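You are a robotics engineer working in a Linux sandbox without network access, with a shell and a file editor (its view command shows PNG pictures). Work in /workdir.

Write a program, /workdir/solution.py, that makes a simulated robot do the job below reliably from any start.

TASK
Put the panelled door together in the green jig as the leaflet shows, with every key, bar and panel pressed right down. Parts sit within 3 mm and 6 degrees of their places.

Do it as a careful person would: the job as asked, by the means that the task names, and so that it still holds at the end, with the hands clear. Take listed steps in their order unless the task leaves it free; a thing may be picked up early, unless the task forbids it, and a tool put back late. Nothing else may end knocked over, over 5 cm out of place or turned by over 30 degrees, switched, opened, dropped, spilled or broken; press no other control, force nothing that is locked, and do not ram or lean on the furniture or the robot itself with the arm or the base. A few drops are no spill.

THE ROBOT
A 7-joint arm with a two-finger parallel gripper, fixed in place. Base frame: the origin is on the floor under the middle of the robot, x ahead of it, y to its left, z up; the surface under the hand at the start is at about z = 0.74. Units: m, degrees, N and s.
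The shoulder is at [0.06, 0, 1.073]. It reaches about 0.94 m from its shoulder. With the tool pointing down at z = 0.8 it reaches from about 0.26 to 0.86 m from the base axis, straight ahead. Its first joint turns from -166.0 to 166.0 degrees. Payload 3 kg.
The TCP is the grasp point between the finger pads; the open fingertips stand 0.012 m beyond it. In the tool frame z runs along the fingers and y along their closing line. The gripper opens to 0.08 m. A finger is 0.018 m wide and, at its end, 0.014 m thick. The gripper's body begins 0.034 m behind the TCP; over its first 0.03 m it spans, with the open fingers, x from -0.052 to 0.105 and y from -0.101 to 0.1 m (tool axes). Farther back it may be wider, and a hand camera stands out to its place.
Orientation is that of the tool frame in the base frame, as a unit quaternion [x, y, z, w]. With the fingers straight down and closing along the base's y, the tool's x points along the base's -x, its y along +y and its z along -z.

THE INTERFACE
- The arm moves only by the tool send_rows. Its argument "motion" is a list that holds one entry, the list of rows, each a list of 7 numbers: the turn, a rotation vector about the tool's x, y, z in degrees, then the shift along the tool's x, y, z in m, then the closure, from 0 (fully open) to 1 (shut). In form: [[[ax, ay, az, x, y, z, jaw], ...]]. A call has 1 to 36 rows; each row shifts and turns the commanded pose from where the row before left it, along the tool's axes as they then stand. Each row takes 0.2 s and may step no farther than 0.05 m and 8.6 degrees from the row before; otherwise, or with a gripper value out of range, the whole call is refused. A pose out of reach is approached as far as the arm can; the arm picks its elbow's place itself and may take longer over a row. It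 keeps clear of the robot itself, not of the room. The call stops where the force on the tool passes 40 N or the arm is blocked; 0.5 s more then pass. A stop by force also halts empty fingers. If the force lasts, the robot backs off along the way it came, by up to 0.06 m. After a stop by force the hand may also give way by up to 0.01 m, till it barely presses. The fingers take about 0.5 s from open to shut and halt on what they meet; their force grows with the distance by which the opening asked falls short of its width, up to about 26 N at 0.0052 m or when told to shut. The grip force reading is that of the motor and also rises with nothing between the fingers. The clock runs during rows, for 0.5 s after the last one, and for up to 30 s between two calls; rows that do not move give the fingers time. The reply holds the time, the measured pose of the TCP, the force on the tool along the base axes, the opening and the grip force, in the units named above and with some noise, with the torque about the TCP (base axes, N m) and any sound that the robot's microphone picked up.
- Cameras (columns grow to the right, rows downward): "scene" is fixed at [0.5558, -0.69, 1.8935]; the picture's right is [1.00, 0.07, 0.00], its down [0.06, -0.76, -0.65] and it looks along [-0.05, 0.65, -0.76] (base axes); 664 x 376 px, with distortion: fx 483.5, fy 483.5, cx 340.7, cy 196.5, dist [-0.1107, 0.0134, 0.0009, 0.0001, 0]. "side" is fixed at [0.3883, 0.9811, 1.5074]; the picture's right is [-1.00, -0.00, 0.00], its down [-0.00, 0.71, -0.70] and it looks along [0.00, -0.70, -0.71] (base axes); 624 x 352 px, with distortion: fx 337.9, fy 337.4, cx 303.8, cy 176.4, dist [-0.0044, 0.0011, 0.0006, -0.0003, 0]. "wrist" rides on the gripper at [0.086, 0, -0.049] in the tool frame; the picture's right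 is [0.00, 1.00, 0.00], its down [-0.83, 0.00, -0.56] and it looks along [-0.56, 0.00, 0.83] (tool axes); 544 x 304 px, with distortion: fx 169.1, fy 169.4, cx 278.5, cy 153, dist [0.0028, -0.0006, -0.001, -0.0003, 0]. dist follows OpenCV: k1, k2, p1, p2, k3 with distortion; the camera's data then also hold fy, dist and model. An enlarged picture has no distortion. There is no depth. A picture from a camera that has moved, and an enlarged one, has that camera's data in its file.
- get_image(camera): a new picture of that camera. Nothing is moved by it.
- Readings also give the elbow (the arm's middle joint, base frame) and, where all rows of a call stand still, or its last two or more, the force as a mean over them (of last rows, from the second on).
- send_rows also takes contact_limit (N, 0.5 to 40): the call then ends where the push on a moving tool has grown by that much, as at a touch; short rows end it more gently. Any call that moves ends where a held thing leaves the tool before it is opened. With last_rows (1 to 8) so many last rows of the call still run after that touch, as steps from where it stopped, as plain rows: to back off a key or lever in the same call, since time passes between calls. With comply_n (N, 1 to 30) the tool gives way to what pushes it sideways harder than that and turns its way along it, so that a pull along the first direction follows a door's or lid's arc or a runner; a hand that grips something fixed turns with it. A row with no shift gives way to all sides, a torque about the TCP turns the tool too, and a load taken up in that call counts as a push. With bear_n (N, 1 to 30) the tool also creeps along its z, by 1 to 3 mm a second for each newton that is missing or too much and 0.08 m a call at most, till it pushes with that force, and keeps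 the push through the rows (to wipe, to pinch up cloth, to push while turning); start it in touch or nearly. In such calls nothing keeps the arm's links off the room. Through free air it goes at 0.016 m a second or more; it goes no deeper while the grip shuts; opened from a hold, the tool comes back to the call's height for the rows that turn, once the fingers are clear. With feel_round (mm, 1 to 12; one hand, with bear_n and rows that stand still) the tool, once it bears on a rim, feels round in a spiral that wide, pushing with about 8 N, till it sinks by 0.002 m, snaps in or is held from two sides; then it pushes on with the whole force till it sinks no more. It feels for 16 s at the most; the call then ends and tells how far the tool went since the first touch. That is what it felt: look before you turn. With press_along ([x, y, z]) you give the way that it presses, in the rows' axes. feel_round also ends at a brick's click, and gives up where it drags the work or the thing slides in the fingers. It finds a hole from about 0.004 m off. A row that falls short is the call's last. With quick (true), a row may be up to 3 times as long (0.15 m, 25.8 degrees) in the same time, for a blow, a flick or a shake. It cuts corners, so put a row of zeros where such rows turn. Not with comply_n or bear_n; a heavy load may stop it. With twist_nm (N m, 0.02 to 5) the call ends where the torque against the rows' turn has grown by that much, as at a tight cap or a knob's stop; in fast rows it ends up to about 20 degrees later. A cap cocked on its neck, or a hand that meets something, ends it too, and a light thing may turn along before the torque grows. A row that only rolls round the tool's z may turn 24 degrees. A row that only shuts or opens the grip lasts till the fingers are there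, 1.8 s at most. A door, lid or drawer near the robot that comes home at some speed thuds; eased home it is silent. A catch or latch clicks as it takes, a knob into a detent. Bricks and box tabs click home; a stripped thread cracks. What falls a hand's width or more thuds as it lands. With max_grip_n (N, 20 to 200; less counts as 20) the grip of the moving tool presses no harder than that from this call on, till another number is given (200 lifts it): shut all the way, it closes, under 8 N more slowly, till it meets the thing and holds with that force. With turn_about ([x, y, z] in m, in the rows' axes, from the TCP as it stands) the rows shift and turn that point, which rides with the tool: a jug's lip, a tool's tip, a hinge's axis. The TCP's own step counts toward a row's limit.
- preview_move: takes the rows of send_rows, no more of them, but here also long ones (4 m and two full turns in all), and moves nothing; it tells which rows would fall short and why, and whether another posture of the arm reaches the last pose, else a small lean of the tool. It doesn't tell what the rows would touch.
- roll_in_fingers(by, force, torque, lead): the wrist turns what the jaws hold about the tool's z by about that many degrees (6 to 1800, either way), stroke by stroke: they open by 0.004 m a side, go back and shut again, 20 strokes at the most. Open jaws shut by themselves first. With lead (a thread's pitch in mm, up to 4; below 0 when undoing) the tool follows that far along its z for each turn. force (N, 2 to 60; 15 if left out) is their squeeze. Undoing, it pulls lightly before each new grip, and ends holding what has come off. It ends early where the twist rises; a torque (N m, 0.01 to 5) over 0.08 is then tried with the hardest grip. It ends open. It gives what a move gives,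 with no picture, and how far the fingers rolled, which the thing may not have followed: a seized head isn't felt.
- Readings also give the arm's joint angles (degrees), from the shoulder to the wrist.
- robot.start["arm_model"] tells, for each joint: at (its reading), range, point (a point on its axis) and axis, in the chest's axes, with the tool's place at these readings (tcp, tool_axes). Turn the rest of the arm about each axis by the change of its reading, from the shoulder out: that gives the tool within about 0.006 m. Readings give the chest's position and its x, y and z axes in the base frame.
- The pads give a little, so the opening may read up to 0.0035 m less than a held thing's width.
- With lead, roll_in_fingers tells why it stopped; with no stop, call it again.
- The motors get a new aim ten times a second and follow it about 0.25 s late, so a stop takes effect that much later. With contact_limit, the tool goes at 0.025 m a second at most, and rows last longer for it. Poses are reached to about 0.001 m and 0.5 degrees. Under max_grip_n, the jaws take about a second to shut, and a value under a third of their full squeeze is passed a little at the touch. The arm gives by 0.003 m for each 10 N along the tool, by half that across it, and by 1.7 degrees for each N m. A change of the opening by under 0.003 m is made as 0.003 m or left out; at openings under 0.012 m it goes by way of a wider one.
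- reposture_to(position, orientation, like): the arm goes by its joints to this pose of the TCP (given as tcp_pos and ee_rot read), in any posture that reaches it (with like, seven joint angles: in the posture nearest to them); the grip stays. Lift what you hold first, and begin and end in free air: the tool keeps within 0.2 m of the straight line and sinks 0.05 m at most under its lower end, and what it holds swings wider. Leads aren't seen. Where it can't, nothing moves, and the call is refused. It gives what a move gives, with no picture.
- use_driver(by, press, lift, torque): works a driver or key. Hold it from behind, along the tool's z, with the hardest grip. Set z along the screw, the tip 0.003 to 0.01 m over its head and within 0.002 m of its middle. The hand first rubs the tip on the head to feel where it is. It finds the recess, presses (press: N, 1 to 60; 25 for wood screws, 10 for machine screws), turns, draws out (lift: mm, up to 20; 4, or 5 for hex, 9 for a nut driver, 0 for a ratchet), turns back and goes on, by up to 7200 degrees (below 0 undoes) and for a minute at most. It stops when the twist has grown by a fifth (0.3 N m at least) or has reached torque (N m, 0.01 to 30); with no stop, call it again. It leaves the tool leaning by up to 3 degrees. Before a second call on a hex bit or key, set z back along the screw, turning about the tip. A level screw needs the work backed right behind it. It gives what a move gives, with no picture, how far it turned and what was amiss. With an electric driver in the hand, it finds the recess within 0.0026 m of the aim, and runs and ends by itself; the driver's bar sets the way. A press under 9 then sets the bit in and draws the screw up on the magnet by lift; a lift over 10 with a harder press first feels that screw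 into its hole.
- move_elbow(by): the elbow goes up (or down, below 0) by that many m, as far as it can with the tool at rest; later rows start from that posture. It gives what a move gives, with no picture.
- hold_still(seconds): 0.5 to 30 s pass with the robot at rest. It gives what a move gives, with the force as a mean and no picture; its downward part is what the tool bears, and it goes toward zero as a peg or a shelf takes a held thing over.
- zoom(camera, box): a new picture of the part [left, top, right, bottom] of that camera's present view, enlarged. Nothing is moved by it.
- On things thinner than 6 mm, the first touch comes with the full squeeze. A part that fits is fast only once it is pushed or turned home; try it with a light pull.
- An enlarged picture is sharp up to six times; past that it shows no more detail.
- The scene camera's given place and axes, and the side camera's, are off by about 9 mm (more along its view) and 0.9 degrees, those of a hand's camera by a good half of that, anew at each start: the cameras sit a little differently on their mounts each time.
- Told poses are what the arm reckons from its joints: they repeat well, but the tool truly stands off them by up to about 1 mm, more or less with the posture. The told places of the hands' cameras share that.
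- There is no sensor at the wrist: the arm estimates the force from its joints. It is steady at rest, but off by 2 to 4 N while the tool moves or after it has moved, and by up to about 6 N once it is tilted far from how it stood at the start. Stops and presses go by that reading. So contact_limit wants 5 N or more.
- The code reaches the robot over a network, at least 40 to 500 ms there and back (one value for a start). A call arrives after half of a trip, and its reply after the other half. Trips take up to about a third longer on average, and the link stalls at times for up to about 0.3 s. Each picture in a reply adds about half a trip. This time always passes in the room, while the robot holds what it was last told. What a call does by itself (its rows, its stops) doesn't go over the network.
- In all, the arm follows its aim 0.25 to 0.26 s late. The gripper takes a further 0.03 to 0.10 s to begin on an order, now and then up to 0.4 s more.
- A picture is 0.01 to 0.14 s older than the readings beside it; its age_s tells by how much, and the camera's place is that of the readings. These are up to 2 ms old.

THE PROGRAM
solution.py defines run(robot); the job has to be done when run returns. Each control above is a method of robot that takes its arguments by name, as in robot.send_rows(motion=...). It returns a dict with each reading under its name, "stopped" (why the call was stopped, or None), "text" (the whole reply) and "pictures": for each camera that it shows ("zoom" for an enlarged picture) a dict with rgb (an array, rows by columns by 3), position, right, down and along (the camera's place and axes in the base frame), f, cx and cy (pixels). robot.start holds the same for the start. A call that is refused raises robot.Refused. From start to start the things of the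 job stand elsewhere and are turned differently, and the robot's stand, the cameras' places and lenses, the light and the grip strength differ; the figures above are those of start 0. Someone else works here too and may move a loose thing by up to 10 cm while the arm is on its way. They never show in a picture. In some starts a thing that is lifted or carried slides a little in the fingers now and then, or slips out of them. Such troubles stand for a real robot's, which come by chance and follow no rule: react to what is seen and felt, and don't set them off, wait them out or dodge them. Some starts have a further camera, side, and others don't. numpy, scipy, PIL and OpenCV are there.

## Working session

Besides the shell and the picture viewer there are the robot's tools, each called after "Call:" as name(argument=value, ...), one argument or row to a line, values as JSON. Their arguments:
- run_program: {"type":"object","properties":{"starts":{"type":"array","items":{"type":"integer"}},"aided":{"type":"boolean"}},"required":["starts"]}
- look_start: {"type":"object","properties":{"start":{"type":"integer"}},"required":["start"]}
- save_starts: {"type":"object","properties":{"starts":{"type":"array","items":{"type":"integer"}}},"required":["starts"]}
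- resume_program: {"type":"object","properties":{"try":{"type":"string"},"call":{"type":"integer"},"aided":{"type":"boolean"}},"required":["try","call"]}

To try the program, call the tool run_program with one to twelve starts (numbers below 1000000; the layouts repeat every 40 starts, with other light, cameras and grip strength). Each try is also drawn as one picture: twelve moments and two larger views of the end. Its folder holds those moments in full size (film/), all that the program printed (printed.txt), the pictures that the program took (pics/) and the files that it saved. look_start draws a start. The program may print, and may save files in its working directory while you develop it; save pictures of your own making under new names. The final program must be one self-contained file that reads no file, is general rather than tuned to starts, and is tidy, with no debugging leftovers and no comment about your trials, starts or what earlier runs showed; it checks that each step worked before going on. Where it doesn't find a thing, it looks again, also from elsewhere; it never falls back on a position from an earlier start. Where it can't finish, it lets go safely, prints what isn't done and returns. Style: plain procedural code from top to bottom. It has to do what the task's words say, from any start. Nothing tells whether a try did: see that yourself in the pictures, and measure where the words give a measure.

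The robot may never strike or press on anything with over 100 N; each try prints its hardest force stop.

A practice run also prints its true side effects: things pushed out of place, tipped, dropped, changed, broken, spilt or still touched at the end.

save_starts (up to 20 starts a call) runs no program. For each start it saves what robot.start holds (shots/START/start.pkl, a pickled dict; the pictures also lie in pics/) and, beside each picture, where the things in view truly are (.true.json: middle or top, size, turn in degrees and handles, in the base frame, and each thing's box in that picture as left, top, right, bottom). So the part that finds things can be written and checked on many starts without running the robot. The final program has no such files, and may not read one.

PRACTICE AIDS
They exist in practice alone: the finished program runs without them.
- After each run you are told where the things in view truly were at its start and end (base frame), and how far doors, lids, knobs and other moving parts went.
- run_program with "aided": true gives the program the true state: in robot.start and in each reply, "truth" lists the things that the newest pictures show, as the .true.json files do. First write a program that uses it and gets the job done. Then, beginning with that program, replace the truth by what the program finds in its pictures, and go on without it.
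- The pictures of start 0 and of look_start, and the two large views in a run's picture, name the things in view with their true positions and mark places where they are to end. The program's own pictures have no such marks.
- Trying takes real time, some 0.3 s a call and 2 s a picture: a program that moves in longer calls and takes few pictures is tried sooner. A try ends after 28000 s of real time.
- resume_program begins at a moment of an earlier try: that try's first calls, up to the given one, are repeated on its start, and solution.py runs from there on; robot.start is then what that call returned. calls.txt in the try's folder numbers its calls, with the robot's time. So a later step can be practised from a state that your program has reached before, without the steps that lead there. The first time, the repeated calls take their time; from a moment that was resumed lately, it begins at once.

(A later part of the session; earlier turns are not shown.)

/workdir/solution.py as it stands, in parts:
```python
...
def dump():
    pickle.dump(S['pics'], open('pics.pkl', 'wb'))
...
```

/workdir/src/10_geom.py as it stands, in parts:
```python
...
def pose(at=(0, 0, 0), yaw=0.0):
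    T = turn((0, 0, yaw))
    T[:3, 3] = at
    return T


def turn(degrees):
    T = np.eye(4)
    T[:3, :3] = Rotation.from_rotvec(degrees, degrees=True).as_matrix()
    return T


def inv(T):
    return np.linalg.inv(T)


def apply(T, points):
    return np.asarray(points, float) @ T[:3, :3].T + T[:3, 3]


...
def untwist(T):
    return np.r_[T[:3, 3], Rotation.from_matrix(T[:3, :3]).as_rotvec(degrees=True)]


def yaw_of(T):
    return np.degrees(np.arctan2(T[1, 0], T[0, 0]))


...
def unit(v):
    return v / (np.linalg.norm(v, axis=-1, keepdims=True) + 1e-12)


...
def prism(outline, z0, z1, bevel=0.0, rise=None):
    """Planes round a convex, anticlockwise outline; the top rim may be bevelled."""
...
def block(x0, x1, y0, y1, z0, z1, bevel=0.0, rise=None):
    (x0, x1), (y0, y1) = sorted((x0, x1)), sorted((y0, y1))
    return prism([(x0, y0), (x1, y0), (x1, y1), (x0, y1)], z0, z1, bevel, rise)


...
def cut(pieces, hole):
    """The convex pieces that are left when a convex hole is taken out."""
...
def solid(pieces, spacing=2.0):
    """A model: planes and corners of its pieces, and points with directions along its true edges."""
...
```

View /tmp/a.png

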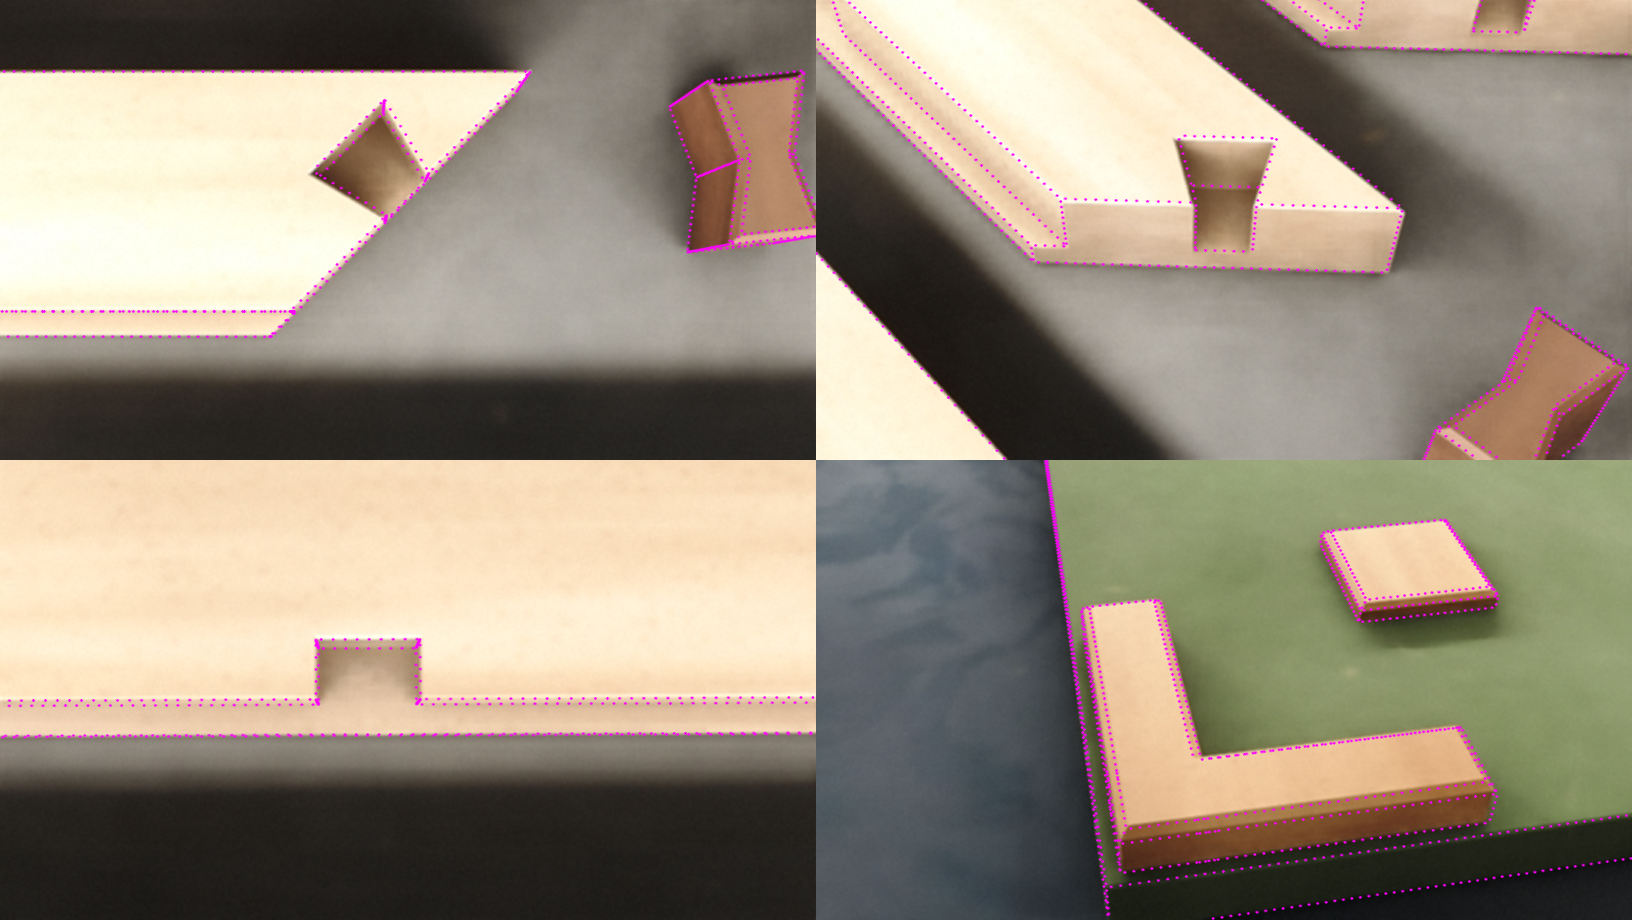

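```bash
cd /workdir; df -h . /tmp | cat; cat > src/00_head.py <<'E'
"""Puts the panelled door together in the green jig.

Lengths are in mm and angles in degrees. Poses are 4 x 4 matrices in the base frame.
A part's frame lies in the middle of its underside, x along its length.
The jig's frame lies in the middle of its green face, x along it and y away from the robot.
"""
import itertools

import cv2
import numpy as np
from scipy.spatial import cKDTree
from scipy.spatial.transform import Rotation

arm = {}     # the robot and its latest readings
world = {}   # what is known of the jig and the parts


E
cat > src/20_models.py <<'E'

# ---------------------------------------------------------------- the kit

def frame_member(length, notches):
    """A mitred stile or rail. Its outer edge is at -y; the ledge and the notches are at +y."""
    h = length / 2
    pieces = [prism([(-h, -20), (h, -20), (h - 40, 20), (40 - h, 20)], 0, 5),
              prism([(-h, -20), (h, -20), (h - 36, 16), (36 - h, 16)], 5, 18)]
    for x in notches:
        pieces = cut(pieces, block(x - 6.5, x + 6.5, 8.5, 30, 5, 30))
    for s in (1, -1):
        mouth = pose((s * (h - 19), -1, 0), -90 - 45 * s)
        outline = apply(mouth, [(-2, -4, 0), (12.5, -7.6, 0), (12.5, 7.6, 0), (-2, 4, 0)])
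        pieces = cut(pieces, prism([tuple(p[:2]) for p in outline], 5, 30))
    return pieces


def kit_models():
    jig = [block(-160, 160, -123, 123, -12, 0)]
    for sx, sy in itertools.product((1, -1), repeat=2):
        jig += [block(sx * 96, sx * 157.4, sy * 104.4, sy * 120.4, 0, 9.1, 1.5),
                block(sx * 141.4, sx * 157.4, sy * 59, sy * 120.4, 0, 9.1, 1.5),
                block(sx * 70.6, sx * 100.6, sy * 33.5, sy * 63.5, 0, 4.2, 1.3)]
    middle = [block(-112, 112, -5.8, 5.8, 5, 18), block(-100.4, 100.4, -10, 10, 0, 5)]
    for x in (-37, 37):
        middle = cut(middle, block(x - 6.5, x + 6.5, -9, 9, 11.3, 30))
    key = [prism([(0, -4 * s), (12 * s, -7 * s), (12 * s, 7 * s), (0, 4 * s)], 0, 25, 1.0)[:-1] for s in (1, -1)]
    panel = [block(-30.6, 30.6, -30.6, 30.6, 0, 8.7, 13.5, 4), block(-17.1, 17.1, -17.1, 17.1, 8.7, 20, 1.6)]
    return {'jig': solid(jig, 3.0),
            'stile': solid(frame_member(282, (-37, 37))),
            'rail': solid(frame_member(208, (0,))),
            'key': solid(key, 1.0),
            'middle bar': solid(middle),
            'cross bar': solid(cut([block(-75, 75, -5.7, 5.7, 0, 13)], block(-6.5, 6.5, -9, 9, -5, 6.6))),
            'oak panel': solid(panel),
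            'walnut panel': solid(panel)}

E
cat > src/30_arm.py <<'E'

# ---------------------------------------------------------------- the arm

def note(reply):
    """Keeps the readings of a reply."""
    T = np.eye(4)
    T[:3, :3] = Rotation.from_quat(reply['ee_rot']).as_matrix()
    T[:3, 3] = np.array(reply['tcp_pos']) * 1000
    arm.update(tool=T, joints=np.array(reply['joint angles']), opening=reply['opening'] * 1000,
               force=np.array(reply['contact_force']), stopped=reply['stopped'], text=reply['text'])


def hand(at, yaw, tilt=0.0):
    """The tool pointing down, with its camera looking along yaw; a tilt makes it look more steeply."""
    return pose(at, yaw) @ turn((0, 180 + tilt, 0))


def forward(joints):
    """The tool's pose and its Jacobian (per radian) at these joint angles."""
    model = arm['model']
    turns = Rotation.from_rotvec(model['axis'] * (joints - model['at'])[:, None], degrees=True).as_matrix()
    R, t, axes, points = np.eye(3), model['chest'], [], []
    for Q, axis, point in zip(turns, model['axis'], model['point']):
        axes.append(R @ axis)
        points.append(R @ point + t)
        R, t = R @ Q, t + R @ (point - Q @ point)
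    T = np.eye(4)
    T[:3, :3], T[:3, 3] = R @ model['tool_axes'], R @ model['tcp'] + t
    return T, np.hstack([np.cross(axes, T[:3, 3] - points), axes]).T


def posture(T):
    """Joint angles that reach a tool pose with the elbow upright, or None."""
    shoulder = arm['model']['chest'] + arm['model']['point'][0]
    bearing = np.degrees(np.arctan2(T[1, 3] - shoulder[1], T[0, 3] - shoulder[0]))
    roll = (bearing - np.degrees(np.arctan2(-T[0, 1], T[1, 1])) + 225) % 360 - 225
    joints, free = np.array([bearing, 15, 0, 115, 0, 55, roll]), [0, 1, 3, 4, 5, 6]
    scale = np.array([1, 1, 1, 300, 300, 300])
    for _ in range(25):
        now, jacobian = forward(joints)
        error = scale * np.r_[T[:3, 3] - now[:3, 3], Rotation.from_matrix(T[:3, :3] @ now[:3, :3].T).as_rotvec()]
        if np.linalg.norm(error) < 0.3:
            low, high = arm['model']['range'].T
            return joints if (joints > low + 3).all() and (joints < high - 3).all() and joints[3] > 33 else None
        J = jacobian[:, free] * scale[:, None]
        step = np.degrees(np.linalg.solve(J.T @ J + 30 * np.eye(6), J.T @ error))
        joints[free] += step * min(1, 25 / np.abs(step).max())
    return None


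def rows_between(start, end, step):
    """Rows that take the tool along a straight line."""
    move = untwist(inv(start) @ end)
    count = int(max(1, np.ceil(np.linalg.norm(move[:3]) / step), np.ceil(np.linalg.norm(move[3:]) / 6)))
    return [[*(move[3:] / count), *(turn(-move[3:] * k / count)[:3, :3] @ move[:3] / count / 1000), arm['jaw']]
            for k in range(count)]


def send(rows, **options):
    for first in range(0, len(rows), 36):
        motion = [[[float(v) for v in row] for row in rows[first:first + 36]]]
        note(arm['robot'].send_rows(motion=motion, **options))
        if arm['stopped']:
            break


def move(T, step=25.0, **options):
    """Takes the tool straight to a pose; tells whether it got there."""
    send(rows_between(arm['aim'], T, step), **options)
    arrived = not arm['stopped'] and np.linalg.norm(arm['tool'][:3, 3] - T[:3, 3]) < 3
    arm['aim'] = T if arrived else arm['tool']
    return arrived


def jaws(opening):
    arm['jaw'] = 1 - opening / 80
    send([[0, 0, 0, 0, 0, 0, arm['jaw']]])


def swing(T):
    """Takes the arm by its joints to a pose; tells whether it got there."""
    joints = posture(T)
    if joints is None:
        return False
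    try:
        note(arm['robot'].reposture_to(position=(T[:3, 3] / 1000).tolist(), like=joints.tolist(),
                                       orientation=Rotation.from_matrix(T[:3, :3]).as_quat().tolist()))
    except arm['robot'].Refused:
        return False
    arrived = not arm['stopped'] and np.linalg.norm(arm['tool'][:3, 3] - T[:3, 3]) < 3
    arm['aim'] = T if arrived else arm['tool']
    return arrived


def wake(robot):
    start = robot.start
    model = start['arm_model']
    arm.update(robot=robot, jaw=0.0, lens=np.eye(4), model={
        'at': np.array(model['at']), 'range': np.array(model['range']), 'axis': unit(np.array(model['axis'])),
        'point': np.array(model['point']) * 1000, 'tcp': np.array(model['tcp']) * 1000,
        'tool_axes': np.array(model['tool_axes']).T, 'chest': np.array(start['chest position']) * 1000})
    note(start)
    arm['aim'] = arm['tool']

E
cat > dev/tail_survey.py <<'E'

MOUNT = pose((86, 0, -49)) @ turn((0, -34.25, 0)) @ turn((0, 0, 90))
def shot(tag, camera='wrist', k=1.0, c=None):
    h, w = arm['robot'].start['pictures'][camera]['rgb'].shape[:2]
    c = (w / 2, h / 2) if c is None else c
    p = arm['robot'].zoom(camera=camera, box=[int(round(v)) for v in (c[0] - w / 2 / k, c[1] - h / 2 / k, c[0] + w / 2 / k, c[1] + h / 2 / k)])['pictures']['zoom']
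    T = np.eye(4); T[:3, :3] = Rotation.from_matrix(np.array([p['right'], p['down'], p['along']]).T).as_matrix(); T[:3, 3] = np.array(p['position']) * 1000
    v = dict(rgb=p['rgb'], told=T, f=p['f'], c=np.array([p['cx'], p['cy']]) - 0.5, tag=tag, tool=arm['tool'], joints=arm['joints'], opening=arm['opening'])
    LOG.append(v)
    return v
LOG = []
def jig_from(v, x0, y0, n, res):
    xs, ys = np.meshgrid(x0 + res * np.arange(n), y0 + res * np.arange(n))
    q = apply(inv(v['told']), np.stack([xs, ys, 0 * xs + 753], -1)); uv = (q[..., :2] / np.maximum(q[..., 2:], 1) * v['f'] + v['c']).astype(np.float32)
    im = np.log(cv2.remap(v['rgb'], uv[..., 0], uv[..., 1], cv2.INTER_LINEAR).astype(np.float32) + 8)
    g = np.clip(np.minimum(im[..., 1] - im[..., 0], im[..., 1] - im[..., 2]) / 0.08, 0, 1)
    best = (-1,)
    a = np.arange(-220, 221, res); tx, ty = np.meshgrid(a, a)
    for yaw in range(0, 180, 3):
        l = apply(pose(yaw=-yaw), np.stack([tx, ty, 0 * tx], -1))
        t = ((abs(l[..., 0]) < 160) & (abs(l[..., 1]) < 123)).astype(np.float32)
        s = cv2.filter2D(g, -1, t / t.sum(), borderType=cv2.BORDER_CONSTANT); k = s.argmax()
        best = max(best, (s.flat[k], xs.flat[k], ys.flat[k], yaw))
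    J = pose((best[1], best[2], 753), best[3])
    if J[:2, 1] @ J[:2, 3] < 0: J = J @ pose(yaw=180)
    print('jig', best)
    return J
def eye(target, dist, yaw, tilt, up=0):
    H = hand((0, 0, 0), yaw, tilt); C = H @ MOUNT @ turn((up, 0, 0))
    return pose(np.array(target) - C[:3, 3] - dist * C[:3, 2]) @ H
def first(cands):
    for a in cands:
        if swing(eye(*a)):
            print('at', np.round(a[0]), a[1:], arm['joints']); return True
    print('none'); return False
def run(robot):
    import pickle
    wake(robot)
    J = jig_from(shot('scene', 'scene'), -400, -900, 360, 5)
    yaw = yaw_of(J) + 90
    first((J[:3, 3], d, yaw, t, 10) for d in (380, 420, 340) for t in (15, 25, 5))
    J = jig_from(shot('jig0'), J[0, 3] - 300, J[1, 3] - 300, 150, 4); yaw = yaw_of(J) + 90
    for dy, ts in ((0, (20, 10, 28)), (0, (-8, 0, 8)), (90, (0, 10, 20)), (-70, (0, 10, 20)), (170, (15, 5, 25))):
        if first((J[:3, 3], d, yaw + dy, t, 10) for t in ts for d in (270, 300, 330) if eye(J[:3, 3], d, yaw + dy, t, 10)[2, 3] > 930):
            note(robot.hold_still(seconds=0.5)); shot('jig', k=1.45, c=(278, 105))
    for x in (-330, 340):
        c = apply(J, (x, -10, 5)); az = np.degrees(np.arctan2(c[1], c[0] - 60))
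        if first((c, d, az + dy, t, 13) for d in (430, 400) for t in (20, 10, 0) for dy in (0, 180)):
            note(robot.hold_still(seconds=0.5)); shot('side', k=1.45, c=(278, 105))
    pickle.dump((J, LOG), open('log.pkl', 'wb'))
E
cat src/00_head.py src/10_geom.py src/20_models.py src/30_arm.py dev/tail_survey.py > solution.py; python3 -c "
import solution as s,numpy as np
print(np.round(s.MOUNT,3)); s.kit_models()"
```

```text
Filesystem      Size  Used Avail Use% Mounted on
/dev/vda        252G  1.6G   80G   2% /
/dev/vda        252G  1.6G   80G   2% /
[[  0.     -0.827  -0.563  86.   ]
 [  1.      0.      0.      0.   ]
 [  0.     -0.563   0.827 -49.   ]
 [  0.      0.      0.      1.   ]]
```

Call:
run_program(
  starts=[0,1,6,11,12,15,17,18,21,26,31,35],
)

```text
start 0: the program ran to its end; ended at 41 s after 24 calls; force stops 0; side effects: none; picture: runs/009_start0/film.png
truly, at the start (base frame, m): long mitred stile middle [0.199, 0.567, 0.757], turned 45.0 degrees; short mitred rail middle [0.324, 0.5, 0.757], turned 45.0 degrees; short cross bar middle [0.704, 0.065, 0.754], turned 45.0 degrees; long mitred stile middle [0.247, 0.519, 0.757], turned 45.0 degrees; short mitred rail middle [0.372, 0.451, 0.757], turned 45.0 degrees; short cross bar middle [0.732, 0.036, 0.754], turned 45.0 degrees; long middle bar middle [0.688, 0.11, 0.757], turned 45.0 degrees; walnut panel middle [0.737, -0.111, 0.758], turned -45.0 degrees; walnut panel middle [0.844, -0.006, 0.758], turned -45.0 degrees; oak panel middle [0.79, -0.058, 0.758], turned -45.0 degrees; oak panel middle [0.857, 0.112, 0.758], turned -45.0 degrees; walnut panel middle [0.921, 0.058, 0.758], turned -116.0 degrees; walnut panel middle [0.679, -0.067, 0.758],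 turned -45.0 degrees; butterfly key middle [0.199, 0.368, 0.76], turned -55.0 degrees; butterfly key middle [0.23, 0.312, 0.76], turned -70.0 degrees; butterfly key middle [0.231, 0.399, 0.76], turned -39.0 degrees
truly, at the end (base frame, m): long mitred stile middle [0.199, 0.567, 0.757], turned 45.0 degrees; short mitred rail middle [0.324, 0.5, 0.757], turned 45.0 degrees; short cross bar middle [0.704, 0.065, 0.754], turned 45.0 degrees; long mitred stile middle [0.247, 0.519, 0.757], turned 45.0 degrees; short mitred rail middle [0.372, 0.451, 0.757], turned 45.0 degrees; short cross bar middle [0.732, 0.036, 0.754], turned 45.0 degrees; long middle bar middle [0.688, 0.11, 0.757], turned 45.0 degrees; walnut panel middle [0.737, -0.111, 0.758], turned -45.0 degrees; walnut panel middle [0.844, -0.006, 0.758], turned -45.0 degrees; oak panel middle [0.79, -0.058, 0.758], turned -45.0 degrees; oak panel middle [0.857, 0.112, 0.758], turned -45.0 degrees; walnut panel middle [0.921, 0.058, 0.758], turned -116.0 degrees; walnut panel middle [0.679, -0.067, 0.758], turned -45.0 degrees; butterfly key middle [0.199, 0.368, 0.76], turned -55.0 degrees; butterfly key middle [0.23, 0.312, 0.76], turned -70.0 degrees; butterfly key middle [0.231, 0.399, 0.76], turned -39.0 degrees
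jig (np.float32(0.60639805), np.int64(505), np.int64(250), 138)
at [505. 250. 753.] (380, np.float64(47.99999999999997), 15, 10) [ 37.    4.3  -5.9 112.8  -4.   77.4 -15.5]
jig (np.float32(0.73465943), np.float64(529.0), np.float64(266.0), 135)
at [529. 266. 753.] (270, np.float64(44.99999999999998), 20, 10) [ 30.8  24.6   1.5 100.8  -5.1  74.3 -10.4]
at [529. 266. 753.] (270, np.float64(44.99999999999998), -8, 10) [ 25.7  -1.6   1.9 143.7   5.2  30.1 -21.6]
at [529. 266. 753.] (270, np.float64(134.99999999999997), 0, 10) [  27.7    8.8   -0.7  126.6    0.3   44.5 -108.2]
at [529. 266. 753.] (270, np.float64(-25.00000000000002), 0, 10) [ 38.2   5.7  -6.4 130.8   0.9  43.6  56.1]
at [529. 266. 753.] (270, np.float64(214.99999999999997), 15, 10) [  26.5   -0.2    2.9  144.     3.5   21.4 -188.6]
at [289. 492. 758.] (430, np.float64(65.0925665498487), 20, 13) [63.6 21.3  2.  80.9 -0.7 97.7  0.4]
at [762.  19. 758.] (430, np.float64(181.5098697526394), 20, 13) [   4.     6.    -2.5  111.2    0.4   42.8 -180.3]

start 1: the program ran to its end; ended at 45 s after 24 calls; force stops 0; side effects: none; picture: runs/009_start1/film.png
truly, at the start (base frame, m): long mitred stile middle [0.447, 0.255, 0.757], turned -4.0 degrees; short mitred rail middle [0.48, 0.116, 0.757], turned -4.0 degrees; short cross bar middle [0.428, -0.453, 0.754], turned 2.0 degrees; long mitred stile middle [0.442, 0.187, 0.757], turned -4.0 degrees; short mitred rail middle [0.476, 0.049, 0.757], turned -4.0 degrees; short cross bar middle [0.429, -0.493, 0.754], turned 2.0 degrees; long middle bar middle [0.446, -0.408, 0.757], turned 2.0 degrees; walnut panel middle [0.334, -0.605, 0.758], turned -88.0 degrees; walnut panel middle [0.484, -0.599, 0.758], turned -88.0 degrees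; oak panel middle [0.409, -0.602, 0.758], turned -88.0 degrees; oak panel middle [0.573, -0.521, 0.758], turned -88.0 degrees; walnut panel middle [0.574, -0.602, 0.758], turned -170.0 degrees; walnut panel middle [0.321, -0.533, 0.758], turned -88.0 degrees; butterfly key middle [0.283, 0.156, 0.76], turned 39.0 degrees; butterfly key middle [0.294, 0.066, 0.76], turned -96.0 degrees; butterfly key middle [0.334, 0.137, 0.76], turned -53.0 degrees
truly, at the end (base frame, m): long mitred stile middle [0.447, 0.255, 0.757], turned -4.0 degrees; short mitred rail middle [0.48, 0.116, 0.757], turned -4.0 degrees; short cross bar middle [0.428, -0.453, 0.754], turned 2.0 degrees; long mitred stile middle [0.442, 0.187, 0.757], turned -4.0 degrees; short mitred rail middle [0.476, 0.049, 0.757], turned -4.0 degrees; short cross bar middle [0.429, -0.493, 0.754], turned 2.0 degrees; long middle bar middle [0.446, -0.408, 0.757], turned 2.0 degrees; walnut panel middle [0.334, -0.605, 0.758], turned -88.0 degrees; walnut panel middle [0.484, -0.599, 0.758], turned -88.0 degrees; oak panel middle [0.409, -0.602, 0.758], turned -88.0 degrees; oak panel middle [0.573, -0.521, 0.758], turned -88.0 degrees; walnut panel middle [0.574, -0.602, 0.758], turned -170.0 degrees; walnut panel middle [0.321, -0.533, 0.758], turned -88.0 degrees; butterfly key middle [0.283, 0.156, 0.76], turned 39.0 degrees; butterfly key middle [0.294, 0.066, 0.76], turned -96.0 degrees; butterfly key middle [0.334, 0.137, 0.76], turned -53.0 degrees
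jig (np.float32(0.79634124), np.int64(465), np.int64(-185), 90)
at [ 465. -185.  753.] (380, np.float64(-2.842170943040401e-14), 15, 10) [-22.1  -7.2   0.4 126.7  -5.9  74.4 -19.4]
jig (np.float32(0.5152972), np.float64(473.0), np.float64(-189.0), 90)
at [ 473. -189.  753.] (270, np.float64(-2.842170943040401e-14), 20, 10) [-20.8  10.5   0.7 122.   -7.5  66.6 -15.8]
at [ 473. -189.  753.] (270, np.float64(-2.842170943040401e-14), -8, 10) [-24.5 -14.6  -3.9 158.2   5.8  29.3 -33.4]
at [ 473. -189.  753.] (270, np.float64(89.99999999999997), 0, 10) [ -22.3   -3.5   -5.1  142.6   -0.5   40.8 -117.1]
at [ 473. -189.  753.] (270, np.float64(-70.00000000000003), 0, 10) [-2.270e+01 -8.000e+00  5.000e-01  1.478e+02  1.000e-01  4.010e+01
  4.770e+01]
at [ 473. -189.  753.] (270, np.float64(169.99999999999997), 15, 10) [ -21.5  -13.5   -4.2  159.1    8.6   20.  -203.2]
at [463. 141. 758.] (430, np.float64(19.283713094475594), 20, 13) [ 6.700e+00 -4.000e-01  1.260e+01  1.102e+02  0.000e+00  9.010e+01
 -1.000e-01]
at [ 463. -529.  758.] (430, np.float64(127.30068486285265), 20, 13) [ -28.2   -0.4  -24.5  119.2   -0.3   41.1 -179.9]

start 6: the program ran to its end; ended at 41 s after 24 calls; force stops 0; side effects: none; picture: runs/009_start6/film.png
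truly, at the start (base frame, m): long mitred stile middle [0.216, 0.577, 0.757], turned -137.0 degrees; short mitred rail middle [0.315, 0.458, 0.757], turned 45.0 degrees; short cross bar middle [0.66, 0.025, 0.754], turned 46.0 degrees; long mitred stile middle [0.238, 0.477, 0.757], turned 45.0 degrees; short mitred rail middle [0.363, 0.41, 0.757], turned 45.0 degrees; short cross bar middle [0.689, -0.003, 0.754], turned 46.0 degrees; long middle bar middle [0.642, 0.07, 0.757], turned 46.0 degrees; walnut panel middle [0.696, -0.15, 0.758], turned -44.0 degrees; walnut panel middle [0.801, -0.042, 0.758], turned -44.0 degrees; oak panel middle [0.748, -0.096, 0.758], turned -44.0 degrees; oak panel middle [0.812, 0.075, 0.758], turned -44.0 degrees; walnut panel middle [0.853, 0.011, 0.758], turned -44.0 degrees; walnut panel middle [0.637, -0.106, 0.758], turned -44.0 degrees; butterfly key middle [0.163, 0.281, 0.752], turned 63.0 degrees; butterfly key middle [0.231, 0.286, 0.76], turned -47.0 degrees; butterfly key middle [0.223, 0.357, 0.76], turned -39.0 degrees
truly, at the end (base frame, m): long mitred stile middle [0.216, 0.577, 0.757], turned -137.0 degrees; short mitred rail middle [0.315, 0.458, 0.757], turned 45.0 degrees; short cross bar middle [0.66, 0.025, 0.754], turned 46.0 degrees; long mitred stile middle [0.238, 0.477, 0.757], turned 45.0 degrees; short mitred rail middle [0.363, 0.41, 0.757], turned 45.0 degrees; short cross bar middle [0.689, -0.003, 0.754], turned 46.0 degrees; long middle bar middle [0.642, 0.07, 0.757], turned 46.0 degrees; walnut panel middle [0.696, -0.15, 0.758], turned -44.0 degrees; walnut panel middle [0.801, -0.042, 0.758], turned -44.0 degrees; oak panel middle [0.748, -0.096, 0.758], turned -44.0 degrees;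 oak panel middle [0.812, 0.075, 0.758], turned -44.0 degrees; walnut panel middle [0.853, 0.011, 0.758], turned -44.0 degrees; walnut panel middle [0.637, -0.106, 0.758], turned -44.0 degrees; butterfly key middle [0.163, 0.281, 0.752], turned 63.0 degrees; butterfly key middle [0.231, 0.286, 0.76], turned -47.0 degrees; butterfly key middle [0.223, 0.357, 0.76], turned -39.0 degrees
jig (np.float32(0.7404691), np.int64(500), np.int64(195), 135)
at [500. 195. 753.] (380, np.float64(44.99999999999998), 15, 10) [ 22.2  -1.    4.  119.3  -5.1  75.8 -17. ]
jig (np.float32(0.62945735), np.float64(496.0), np.float64(231.0), 144)
at [496. 231. 753.] (270, np.float64(53.999999999999986), 20, 10) [ 30.7  16.3   1.8 113.6  -8.3  69.  -17.3]
at [496. 231. 753.] (270, np.float64(53.999999999999986), -8, 10) [ 24.8  -7.8  -0.3 150.9   8.3  30.2 -36.3]
at [496. 231. 753.] (270, np.float64(144.0), 0, 10) [ 2.680e+01  2.600e+00 -1.400e+00  1.349e+02 -1.000e-01  4.250e+01
 -1.186e+02]
at [496. 231. 753.] (270, np.float64(-16.000000000000014), 0, 10) [ 2.800e+01 -2.000e+00  2.000e+00  1.408e+02  1.000e-01  4.090e+01
  4.580e+01]
at [496. 231. 753.] (300, np.float64(224.0), 15, 10) [  28.4  -10.3   -1.5  150.     9.2   26.  -204.7]
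at [223. 417. 758.] (430, np.float64(68.62699535076347), 20, 13) [ 6.640e+01  3.100e+00  2.300e+00  1.059e+02 -1.000e-01  9.090e+01
  1.000e-01]
at [765.  23. 758.] (430, np.float64(181.87316426765355), 20, 13) [   2.1    6.6   -0.2  110.3    0.2   43.4 -179.8]

start 11: the program ran to its end; ended at 42 s after 24 calls; force stops 0; side effects: none; picture: runs/009_start11/film.png
truly, at the start (base frame, m): long mitred stile middle [0.182, 0.553, 0.757], turned -142.0 degrees; short mitred rail middle [0.315, 0.458, 0.757], turned 45.0 degrees; short cross bar middle [0.656, -0.007, 0.754], turned 47.0 degrees; long mitred stile middle [0.237, 0.477, 0.757], turned 45.0 degrees; short mitred rail middle [0.363, 0.41, 0.757], turned 45.0 degrees; short cross bar middle [0.685, -0.034, 0.754], turned 47.0 degrees; long middle bar middle [0.638, 0.038, 0.757], turned 47.0 degrees; walnut panel middle [0.695, -0.181, 0.758], turned -43.0 degrees; walnut panel middle [0.798, -0.072, 0.758], turned -43.0 degrees; oak panel middle [0.746, -0.127, 0.758], turned -43.0 degrees; oak panel middle [0.807, 0.045, 0.758], turned -43.0 degrees; walnut panel middle [0.899, 0.015, 0.758], turned 25.0 degrees; walnut panel middle [0.636, -0.139, 0.758], turned -43.0 degrees; butterfly key middle [0.136, 0.332, 0.752], turned -46.0 degrees; butterfly key middle [0.196, 0.255, 0.747], turned 128.0 degrees; butterfly key middle [0.223, 0.357, 0.76], turned -39.0 degrees
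truly, at the end (base frame, m): long mitred stile middle [0.182, 0.553, 0.757], turned -142.0 degrees; short mitred rail middle [0.315, 0.458, 0.757], turned 45.0 degrees; short cross bar middle [0.656, -0.007, 0.754], turned 47.0 degrees; long mitred stile middle [0.237, 0.477, 0.757], turned 45.0 degrees; short mitred rail middle [0.363, 0.41, 0.757], turned 45.0 degrees; short cross bar middle [0.685, -0.034, 0.754], turned 47.0 degrees; long middle bar middle [0.638, 0.038, 0.757], turned 47.0 degrees; walnut panel middle [0.695, -0.181, 0.758], turned -43.0 degrees; walnut panel middle [0.798, -0.072, 0.758], turned -43.0 degrees; oak panel middle [0.746, -0.127, 0.758], turned -43.0 degrees; oak panel middle [0.807, 0.045, 0.758], turned -43.0 degrees; walnut panel middle [0.899, 0.015, 0.758], turned 25.0 degrees; walnut panel middle [0.636, -0.139, 0.758], turned -43.0 degrees; butterfly key middle [0.136, 0.332, 0.752], turned -46.0 degrees; butterfly key middle [0.196, 0.255, 0.747], turned 128.0 degrees; butterfly key middle [0.223, 0.357, 0.76], turned -39.0 degrees
jig (np.float32(0.69294673), np.int64(480), np.int64(225), 135)
at [480. 225. 753.] (380, np.float64(44.99999999999998), 15, 10) [ 25.9  -1.6   3.9 120.1  -3.8  75.8 -13.7]
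jig (np.float32(0.82956755), np.float64(508.0), np.float64(229.0), 141)
at [508. 229. 753.] (270, np.float64(50.99999999999999), 20, 10) [ 30.1  17.9   0.9 111.1  -7.3  69.9 -16.2]
at [508. 229. 753.] (270, np.float64(50.99999999999999), -8, 10) [ 24.3  -6.4  -0.2 149.4   7.   30.2 -32.8]
at [508. 229. 753.] (270, np.float64(141.0), 0, 10) [ 2.500e+01  4.000e+00 -5.000e-01  1.331e+02  1.000e-01  4.290e+01
 -1.165e+02]
at [508. 229. 753.] (270, np.float64(-19.000000000000007), 0, 10) [ 2.860e+01 -2.000e-01  6.000e-01  1.385e+02 -1.000e-01  4.180e+01
  4.810e+01]
at [508. 229. 753.] (270, np.float64(221.0), 15, 10) [  27.1   -5.4   -0.6  150.3   10.4   20.8 -203.8]
at [245. 429. 758.] (430, np.float64(66.63993533736149), 20, 13) [ 62.4   6.9   4.4 101.1  -0.2  92.1   0.4]
at [766.   7. 758.] (430, np.float64(180.58918932556602), 20, 13) [ 1.400e+00  6.800e+00 -9.000e-01  1.101e+02  1.000e-01  4.340e+01
 -1.799e+02]

start 12: the program ran to its end; ended at 39 s after 24 calls; force stops 0; side effects: none; picture: runs/009_start12/film.png
truly, at the start (base frame, m): long mitred stile middle [0.16, 0.539, 0.757], turned 44.0 degrees; short mitred rail middle [0.285, 0.471, 0.757], turned 44.0 degrees; short cross bar middle [0.626, 0.025, 0.754], turned 45.0 degrees; long mitred stile middle [0.208, 0.49, 0.757], turned 44.0 degrees; short mitred rail middle [0.333, 0.423, 0.757], turned 44.0 degrees; short cross bar middle [0.654, -0.003, 0.754], turned 45.0 degrees; long middle bar middle [0.609, 0.07, 0.757], turned 45.0 degrees; walnut panel middle [0.66, -0.15, 0.758], turned -45.0 degrees; walnut panel middle [0.766, -0.044, 0.758], turned -45.0 degrees; oak panel middle [0.713, -0.097, 0.758], turned -45.0 degrees; oak panel middle [0.779, 0.073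, 0.758], turned -45.0 degrees; walnut panel middle [0.819, 0.009, 0.758], turned -45.0 degrees; walnut panel middle [0.602, -0.107, 0.758], turned -45.0 degrees; butterfly key middle [0.16, 0.339, 0.76], turned -56.0 degrees; butterfly key middle [0.199, 0.299, 0.76], turned -48.0 degrees; butterfly key middle [0.192, 0.371, 0.76], turned -40.0 degrees
truly, at the end (base frame, m): long mitred stile middle [0.16, 0.539, 0.757], turned 44.0 degrees; short mitred rail middle [0.285, 0.471, 0.757], turned 44.0 degrees; short cross bar middle [0.626, 0.025, 0.754], turned 45.0 degrees; long mitred stile middle [0.208, 0.49, 0.757], turned 44.0 degrees; short mitred rail middle [0.333, 0.423, 0.757], turned 44.0 degrees; short cross bar middle [0.654, -0.003, 0.754], turned 45.0 degrees; long middle bar middle [0.609, 0.07, 0.757], turned 45.0 degrees; walnut panel middle [0.66, -0.15, 0.758], turned -45.0 degrees; walnut panel middle [0.766, -0.044, 0.758], turned -45.0 degrees; oak panel middle [0.713, -0.097, 0.758], turned -45.0 degrees; oak panel middle [0.779, 0.073, 0.758], turned -45.0 degrees; walnut panel middle [0.819, 0.009, 0.758], turned -45.0 degrees; walnut panel middle [0.602, -0.107, 0.758], turned -45.0 degrees; butterfly key middle [0.16, 0.339, 0.76], turned -56.0 degrees; butterfly key middle [0.199, 0.299, 0.76], turned -48.0 degrees; butterfly key middle [0.192, 0.371, 0.76], turned -40.0 degrees
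jig (np.float32(0.79050225), np.int64(440), np.int64(285), 138)
at [440. 285. 753.] (380, np.float64(47.99999999999997), 15, 10) [ 33.8  -1.3   4.3 119.7  -2.6  76.5  -9.1]
jig (np.float32(0.8208146), np.float64(464.0), np.float64(269.0), 141)
at [464. 269. 753.] (270, np.float64(50.99999999999999), 20, 10) [ 32.8  15.9   4.  114.2  -6.3  69.5 -11.1]
at [464. 269. 753.] (270, np.float64(50.99999999999999), -8, 10) [ 28.9  -9.7   2.5 153.2   6.6  29.2 -25. ]
at [464. 269. 753.] (270, np.float64(141.0), 0, 10) [  31.9    0.8   -1.   137.3    0.2   41.8 -110.5]
at [464. 269. 753.] (270, np.float64(-19.000000000000007), 0, 10) [ 31.3  -2.7   4.8 141.7   0.2  40.9  54.9]
at [464. 269. 753.] (270, np.float64(221.0), 15, 10) [  38.1   -8.4   -4.9  154.1    3.8   19.3 -191.2]
at [201. 469. 758.] (430, np.float64(73.23605606655236), 20, 13) [67.6 10.9  6.1 95.8 -0.8 93.2  0.6]
at [722.  47. 758.] (430, np.float64(184.08375957604963), 20, 13) [ 2.100e+01 -6.000e-01 -1.690e+01  1.195e+02 -1.000e-01  4.100e+01
 -1.800e+02]

start 15: the program ran to its end; ended at 39 s after 24 calls; force stops 0; side effects: none; picture: runs/009_start15/film.png
truly, at the start (base frame, m): long mitred stile middle [0.304, 0.666, 0.757], turned -128.0 degrees; short mitred rail middle [0.37, 0.517, 0.757], turned 40.0 degrees; short cross bar middle [0.728, 0.101, 0.754], turned 47.0 degrees; long mitred stile middle [0.295, 0.542, 0.757], turned 40.0 degrees; short mitred rail middle [0.414, 0.464, 0.757], turned 40.0 degrees; short cross bar middle [0.758, 0.073, 0.754], turned 47.0 degrees; long middle bar middle [0.71, 0.145, 0.757], turned 47.0 degrees; walnut panel middle [0.769, -0.073, 0.758], turned -43.0 degrees; walnut panel middle [0.871, 0.037, 0.758], turned -43.0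 degrees; oak panel middle [0.82, -0.018, 0.758], turned -43.0 degrees; oak panel middle [0.879, 0.154, 0.758], turned -43.0 degrees; walnut panel middle [0.922, 0.092, 0.758], turned -43.0 degrees; walnut panel middle [0.709, -0.032, 0.758], turned -43.0 degrees; butterfly key middle [0.212, 0.403, 0.76], turned -61.0 degrees; butterfly key middle [0.27, 0.353, 0.76], turned -52.0 degrees; butterfly key middle [0.269, 0.425, 0.76], turned -44.0 degrees
truly, at the end (base frame, m): long mitred stile middle [0.304, 0.666, 0.757], turned -128.0 degrees; short mitred rail middle [0.37, 0.517, 0.757], turned 40.0 degrees; short cross bar middle [0.728, 0.101, 0.754], turned 47.0 degrees; long mitred stile middle [0.295, 0.542, 0.757], turned 40.0 degrees; short mitred rail middle [0.414, 0.464, 0.757], turned 40.0 degrees; short cross bar middle [0.758, 0.073, 0.754], turned 47.0 degrees; long middle bar middle [0.71, 0.145, 0.757], turned 47.0 degrees; walnut panel middle [0.769, -0.073, 0.758], turned -43.0 degrees; walnut panel middle [0.871, 0.037, 0.758], turned -43.0 degrees; oak panel middle [0.82, -0.018, 0.758], turned -43.0 degrees; oak panel middle [0.879, 0.154, 0.758], turned -43.0 degrees; walnut panel middle [0.922, 0.092, 0.758], turned -43.0 degrees; walnut panel middle [0.709, -0.032, 0.758], turned -43.0 degrees; butterfly key middle [0.212, 0.403, 0.76], turned -61.0 degrees; butterfly key middle [0.27, 0.353, 0.76], turned -52.0 degrees; butterfly key middle [0.269, 0.425, 0.76], turned -44.0 degrees
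jig (np.float32(0.7698117), np.int64(560), np.int64(280), 135)
at [560. 280. 753.] (380, np.float64(44.99999999999998), 15, 10) [ 30.1  15.4   0.7  97.7  -3.8  81.5 -13.1]
jig (np.float32(0.66280997), np.float64(572.0), np.float64(296.0), 141)
at [572. 296. 753.] (270, np.float64(50.99999999999999), 20, 10) [ 31.8  33.6   1.9  86.5  -7.3  79.3 -15. ]
at [572. 296. 753.] (270, np.float64(50.99999999999999), -8, 10) [ 26.    6.5   1.6 133.    5.8  33.3 -28.1]
at [572. 296. 753.] (270, np.float64(141.0), 0, 10) [  25.9   17.     2.   114.7   -0.8   48.2 -112.8]
at [572. 296. 753.] (270, np.float64(-19.000000000000007), 0, 10) [ 33.1  13.1  -1.2 120.4   0.   46.3  50.7]
at [572. 296. 753.] (270, np.float64(221.0), 15, 10) [  25.8    7.4    3.6  133.8    5.8   24.2 -196.6]
at [309. 496. 758.] (430, np.float64(63.31523873458243), 20, 13) [62.3 24.2  1.4 76.5 -0.6 99.3  0.4]
at [830.  74. 758.] (430, np.float64(185.50908092585323), 20, 13) [   3.4   18.6    2.4   93.7   -0.7   47.6 -179.6]

start 17: the program ran to its end; ended at 50 s after 24 calls; force stops 0; side effects: none; picture: runs/009_start17/film.png
truly, at the start (base frame, m): long mitred stile middle [0.455, 0.268, 0.756], turned -18.0 degrees; short mitred rail middle [0.547, 0.101, 0.757], turned 0.0 degrees; short cross bar middle [0.488, -0.468, 0.754], turned -8.0 degrees; long mitred stile middle [0.505, 0.169, 0.757], turned 0.0 degrees; short mitred rail middle [0.547, 0.033, 0.757], turned 0.0 degrees; short cross bar middle [0.482, -0.507, 0.754], turned -8.0 degrees; long middle bar middle [0.513, -0.427, 0.757], turned -8.0 degrees; walnut panel middle [0.369, -0.601, 0.758], turned -98.0 degrees; walnut panel middle [0.518, -0.621, 0.758], turned -98.0 degrees; oak panel middle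 [0.443, -0.611, 0.758], turned -98.0 degrees; oak panel middle [0.619, -0.56, 0.758], turned -98.0 degrees; walnut panel middle [0.592, -0.631, 0.758], turned -98.0 degrees; walnut panel middle [0.369, -0.528, 0.758], turned -98.0 degrees; butterfly key middle [0.374, 0.117, 0.76], turned -72.0 degrees; butterfly key middle [0.365, 0.039, 0.76], turned -92.0 degrees; butterfly key middle [0.41, 0.095, 0.76], turned -84.0 degrees
truly, at the end (base frame, m): long mitred stile middle [0.455, 0.268, 0.756], turned -18.0 degrees; short mitred rail middle [0.547, 0.101, 0.757], turned 0.0 degrees; short cross bar middle [0.488, -0.468, 0.754], turned -8.0 degrees; long mitred stile middle [0.505, 0.169, 0.757], turned 0.0 degrees; short mitred rail middle [0.547, 0.033, 0.757], turned 0.0 degrees; short cross bar middle [0.482, -0.507, 0.754], turned -8.0 degrees; long middle bar middle [0.513, -0.427, 0.757], turned -8.0 degrees; walnut panel middle [0.369, -0.601, 0.758], turned -98.0 degrees; walnut panel middle [0.518, -0.621, 0.758], turned -98.0 degrees; oak panel middle [0.443, -0.611, 0.758], turned -98.0 degrees; oak panel middle [0.619, -0.56, 0.758], turned -98.0 degrees; walnut panel middle [0.592, -0.631, 0.758], turned -98.0 degrees; walnut panel middle [0.369, -0.528, 0.758], turned -98.0 degrees; butterfly key middle [0.374, 0.117, 0.76], turned -72.0 degrees; butterfly key middle [0.365, 0.039, 0.76], turned -92.0 degrees; butterfly key middle [0.41, 0.095, 0.76], turned -84.0 degrees
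jig (np.float32(0.7923573), np.int64(510), np.int64(-210), 90)
at [ 510. -210.  753.] (380, np.float64(-2.842170943040401e-14), 15, 10) [-15.1   1.4  -7.4 116.6  -5.6  75.8 -20.5]
jig (np.float32(0.7781959), np.float64(526.0), np.float64(-194.0), 90)
at [ 526. -194.  753.] (270, np.float64(-2.842170943040401e-14), 20, 10) [-19.1  18.5   0.3 110.4  -6.9  70.4 -15.2]
at [ 526. -194.  753.] (270, np.float64(-2.842170943040401e-14), -8, 10) [-24.2  -6.5  -1.4 149.6   6.5  29.5 -31.1]
at [ 526. -194.  753.] (270, np.float64(89.99999999999997), 0, 10) [ -21.9    4.    -3.4  133.2    0.5   42.8 -115.6]
at [ 526. -194.  753.] (270, np.float64(-70.00000000000003), 0, 10) [-1.550e+01  1.000e-01 -5.000e+00  1.382e+02  0.000e+00  4.180e+01
  4.950e+01]
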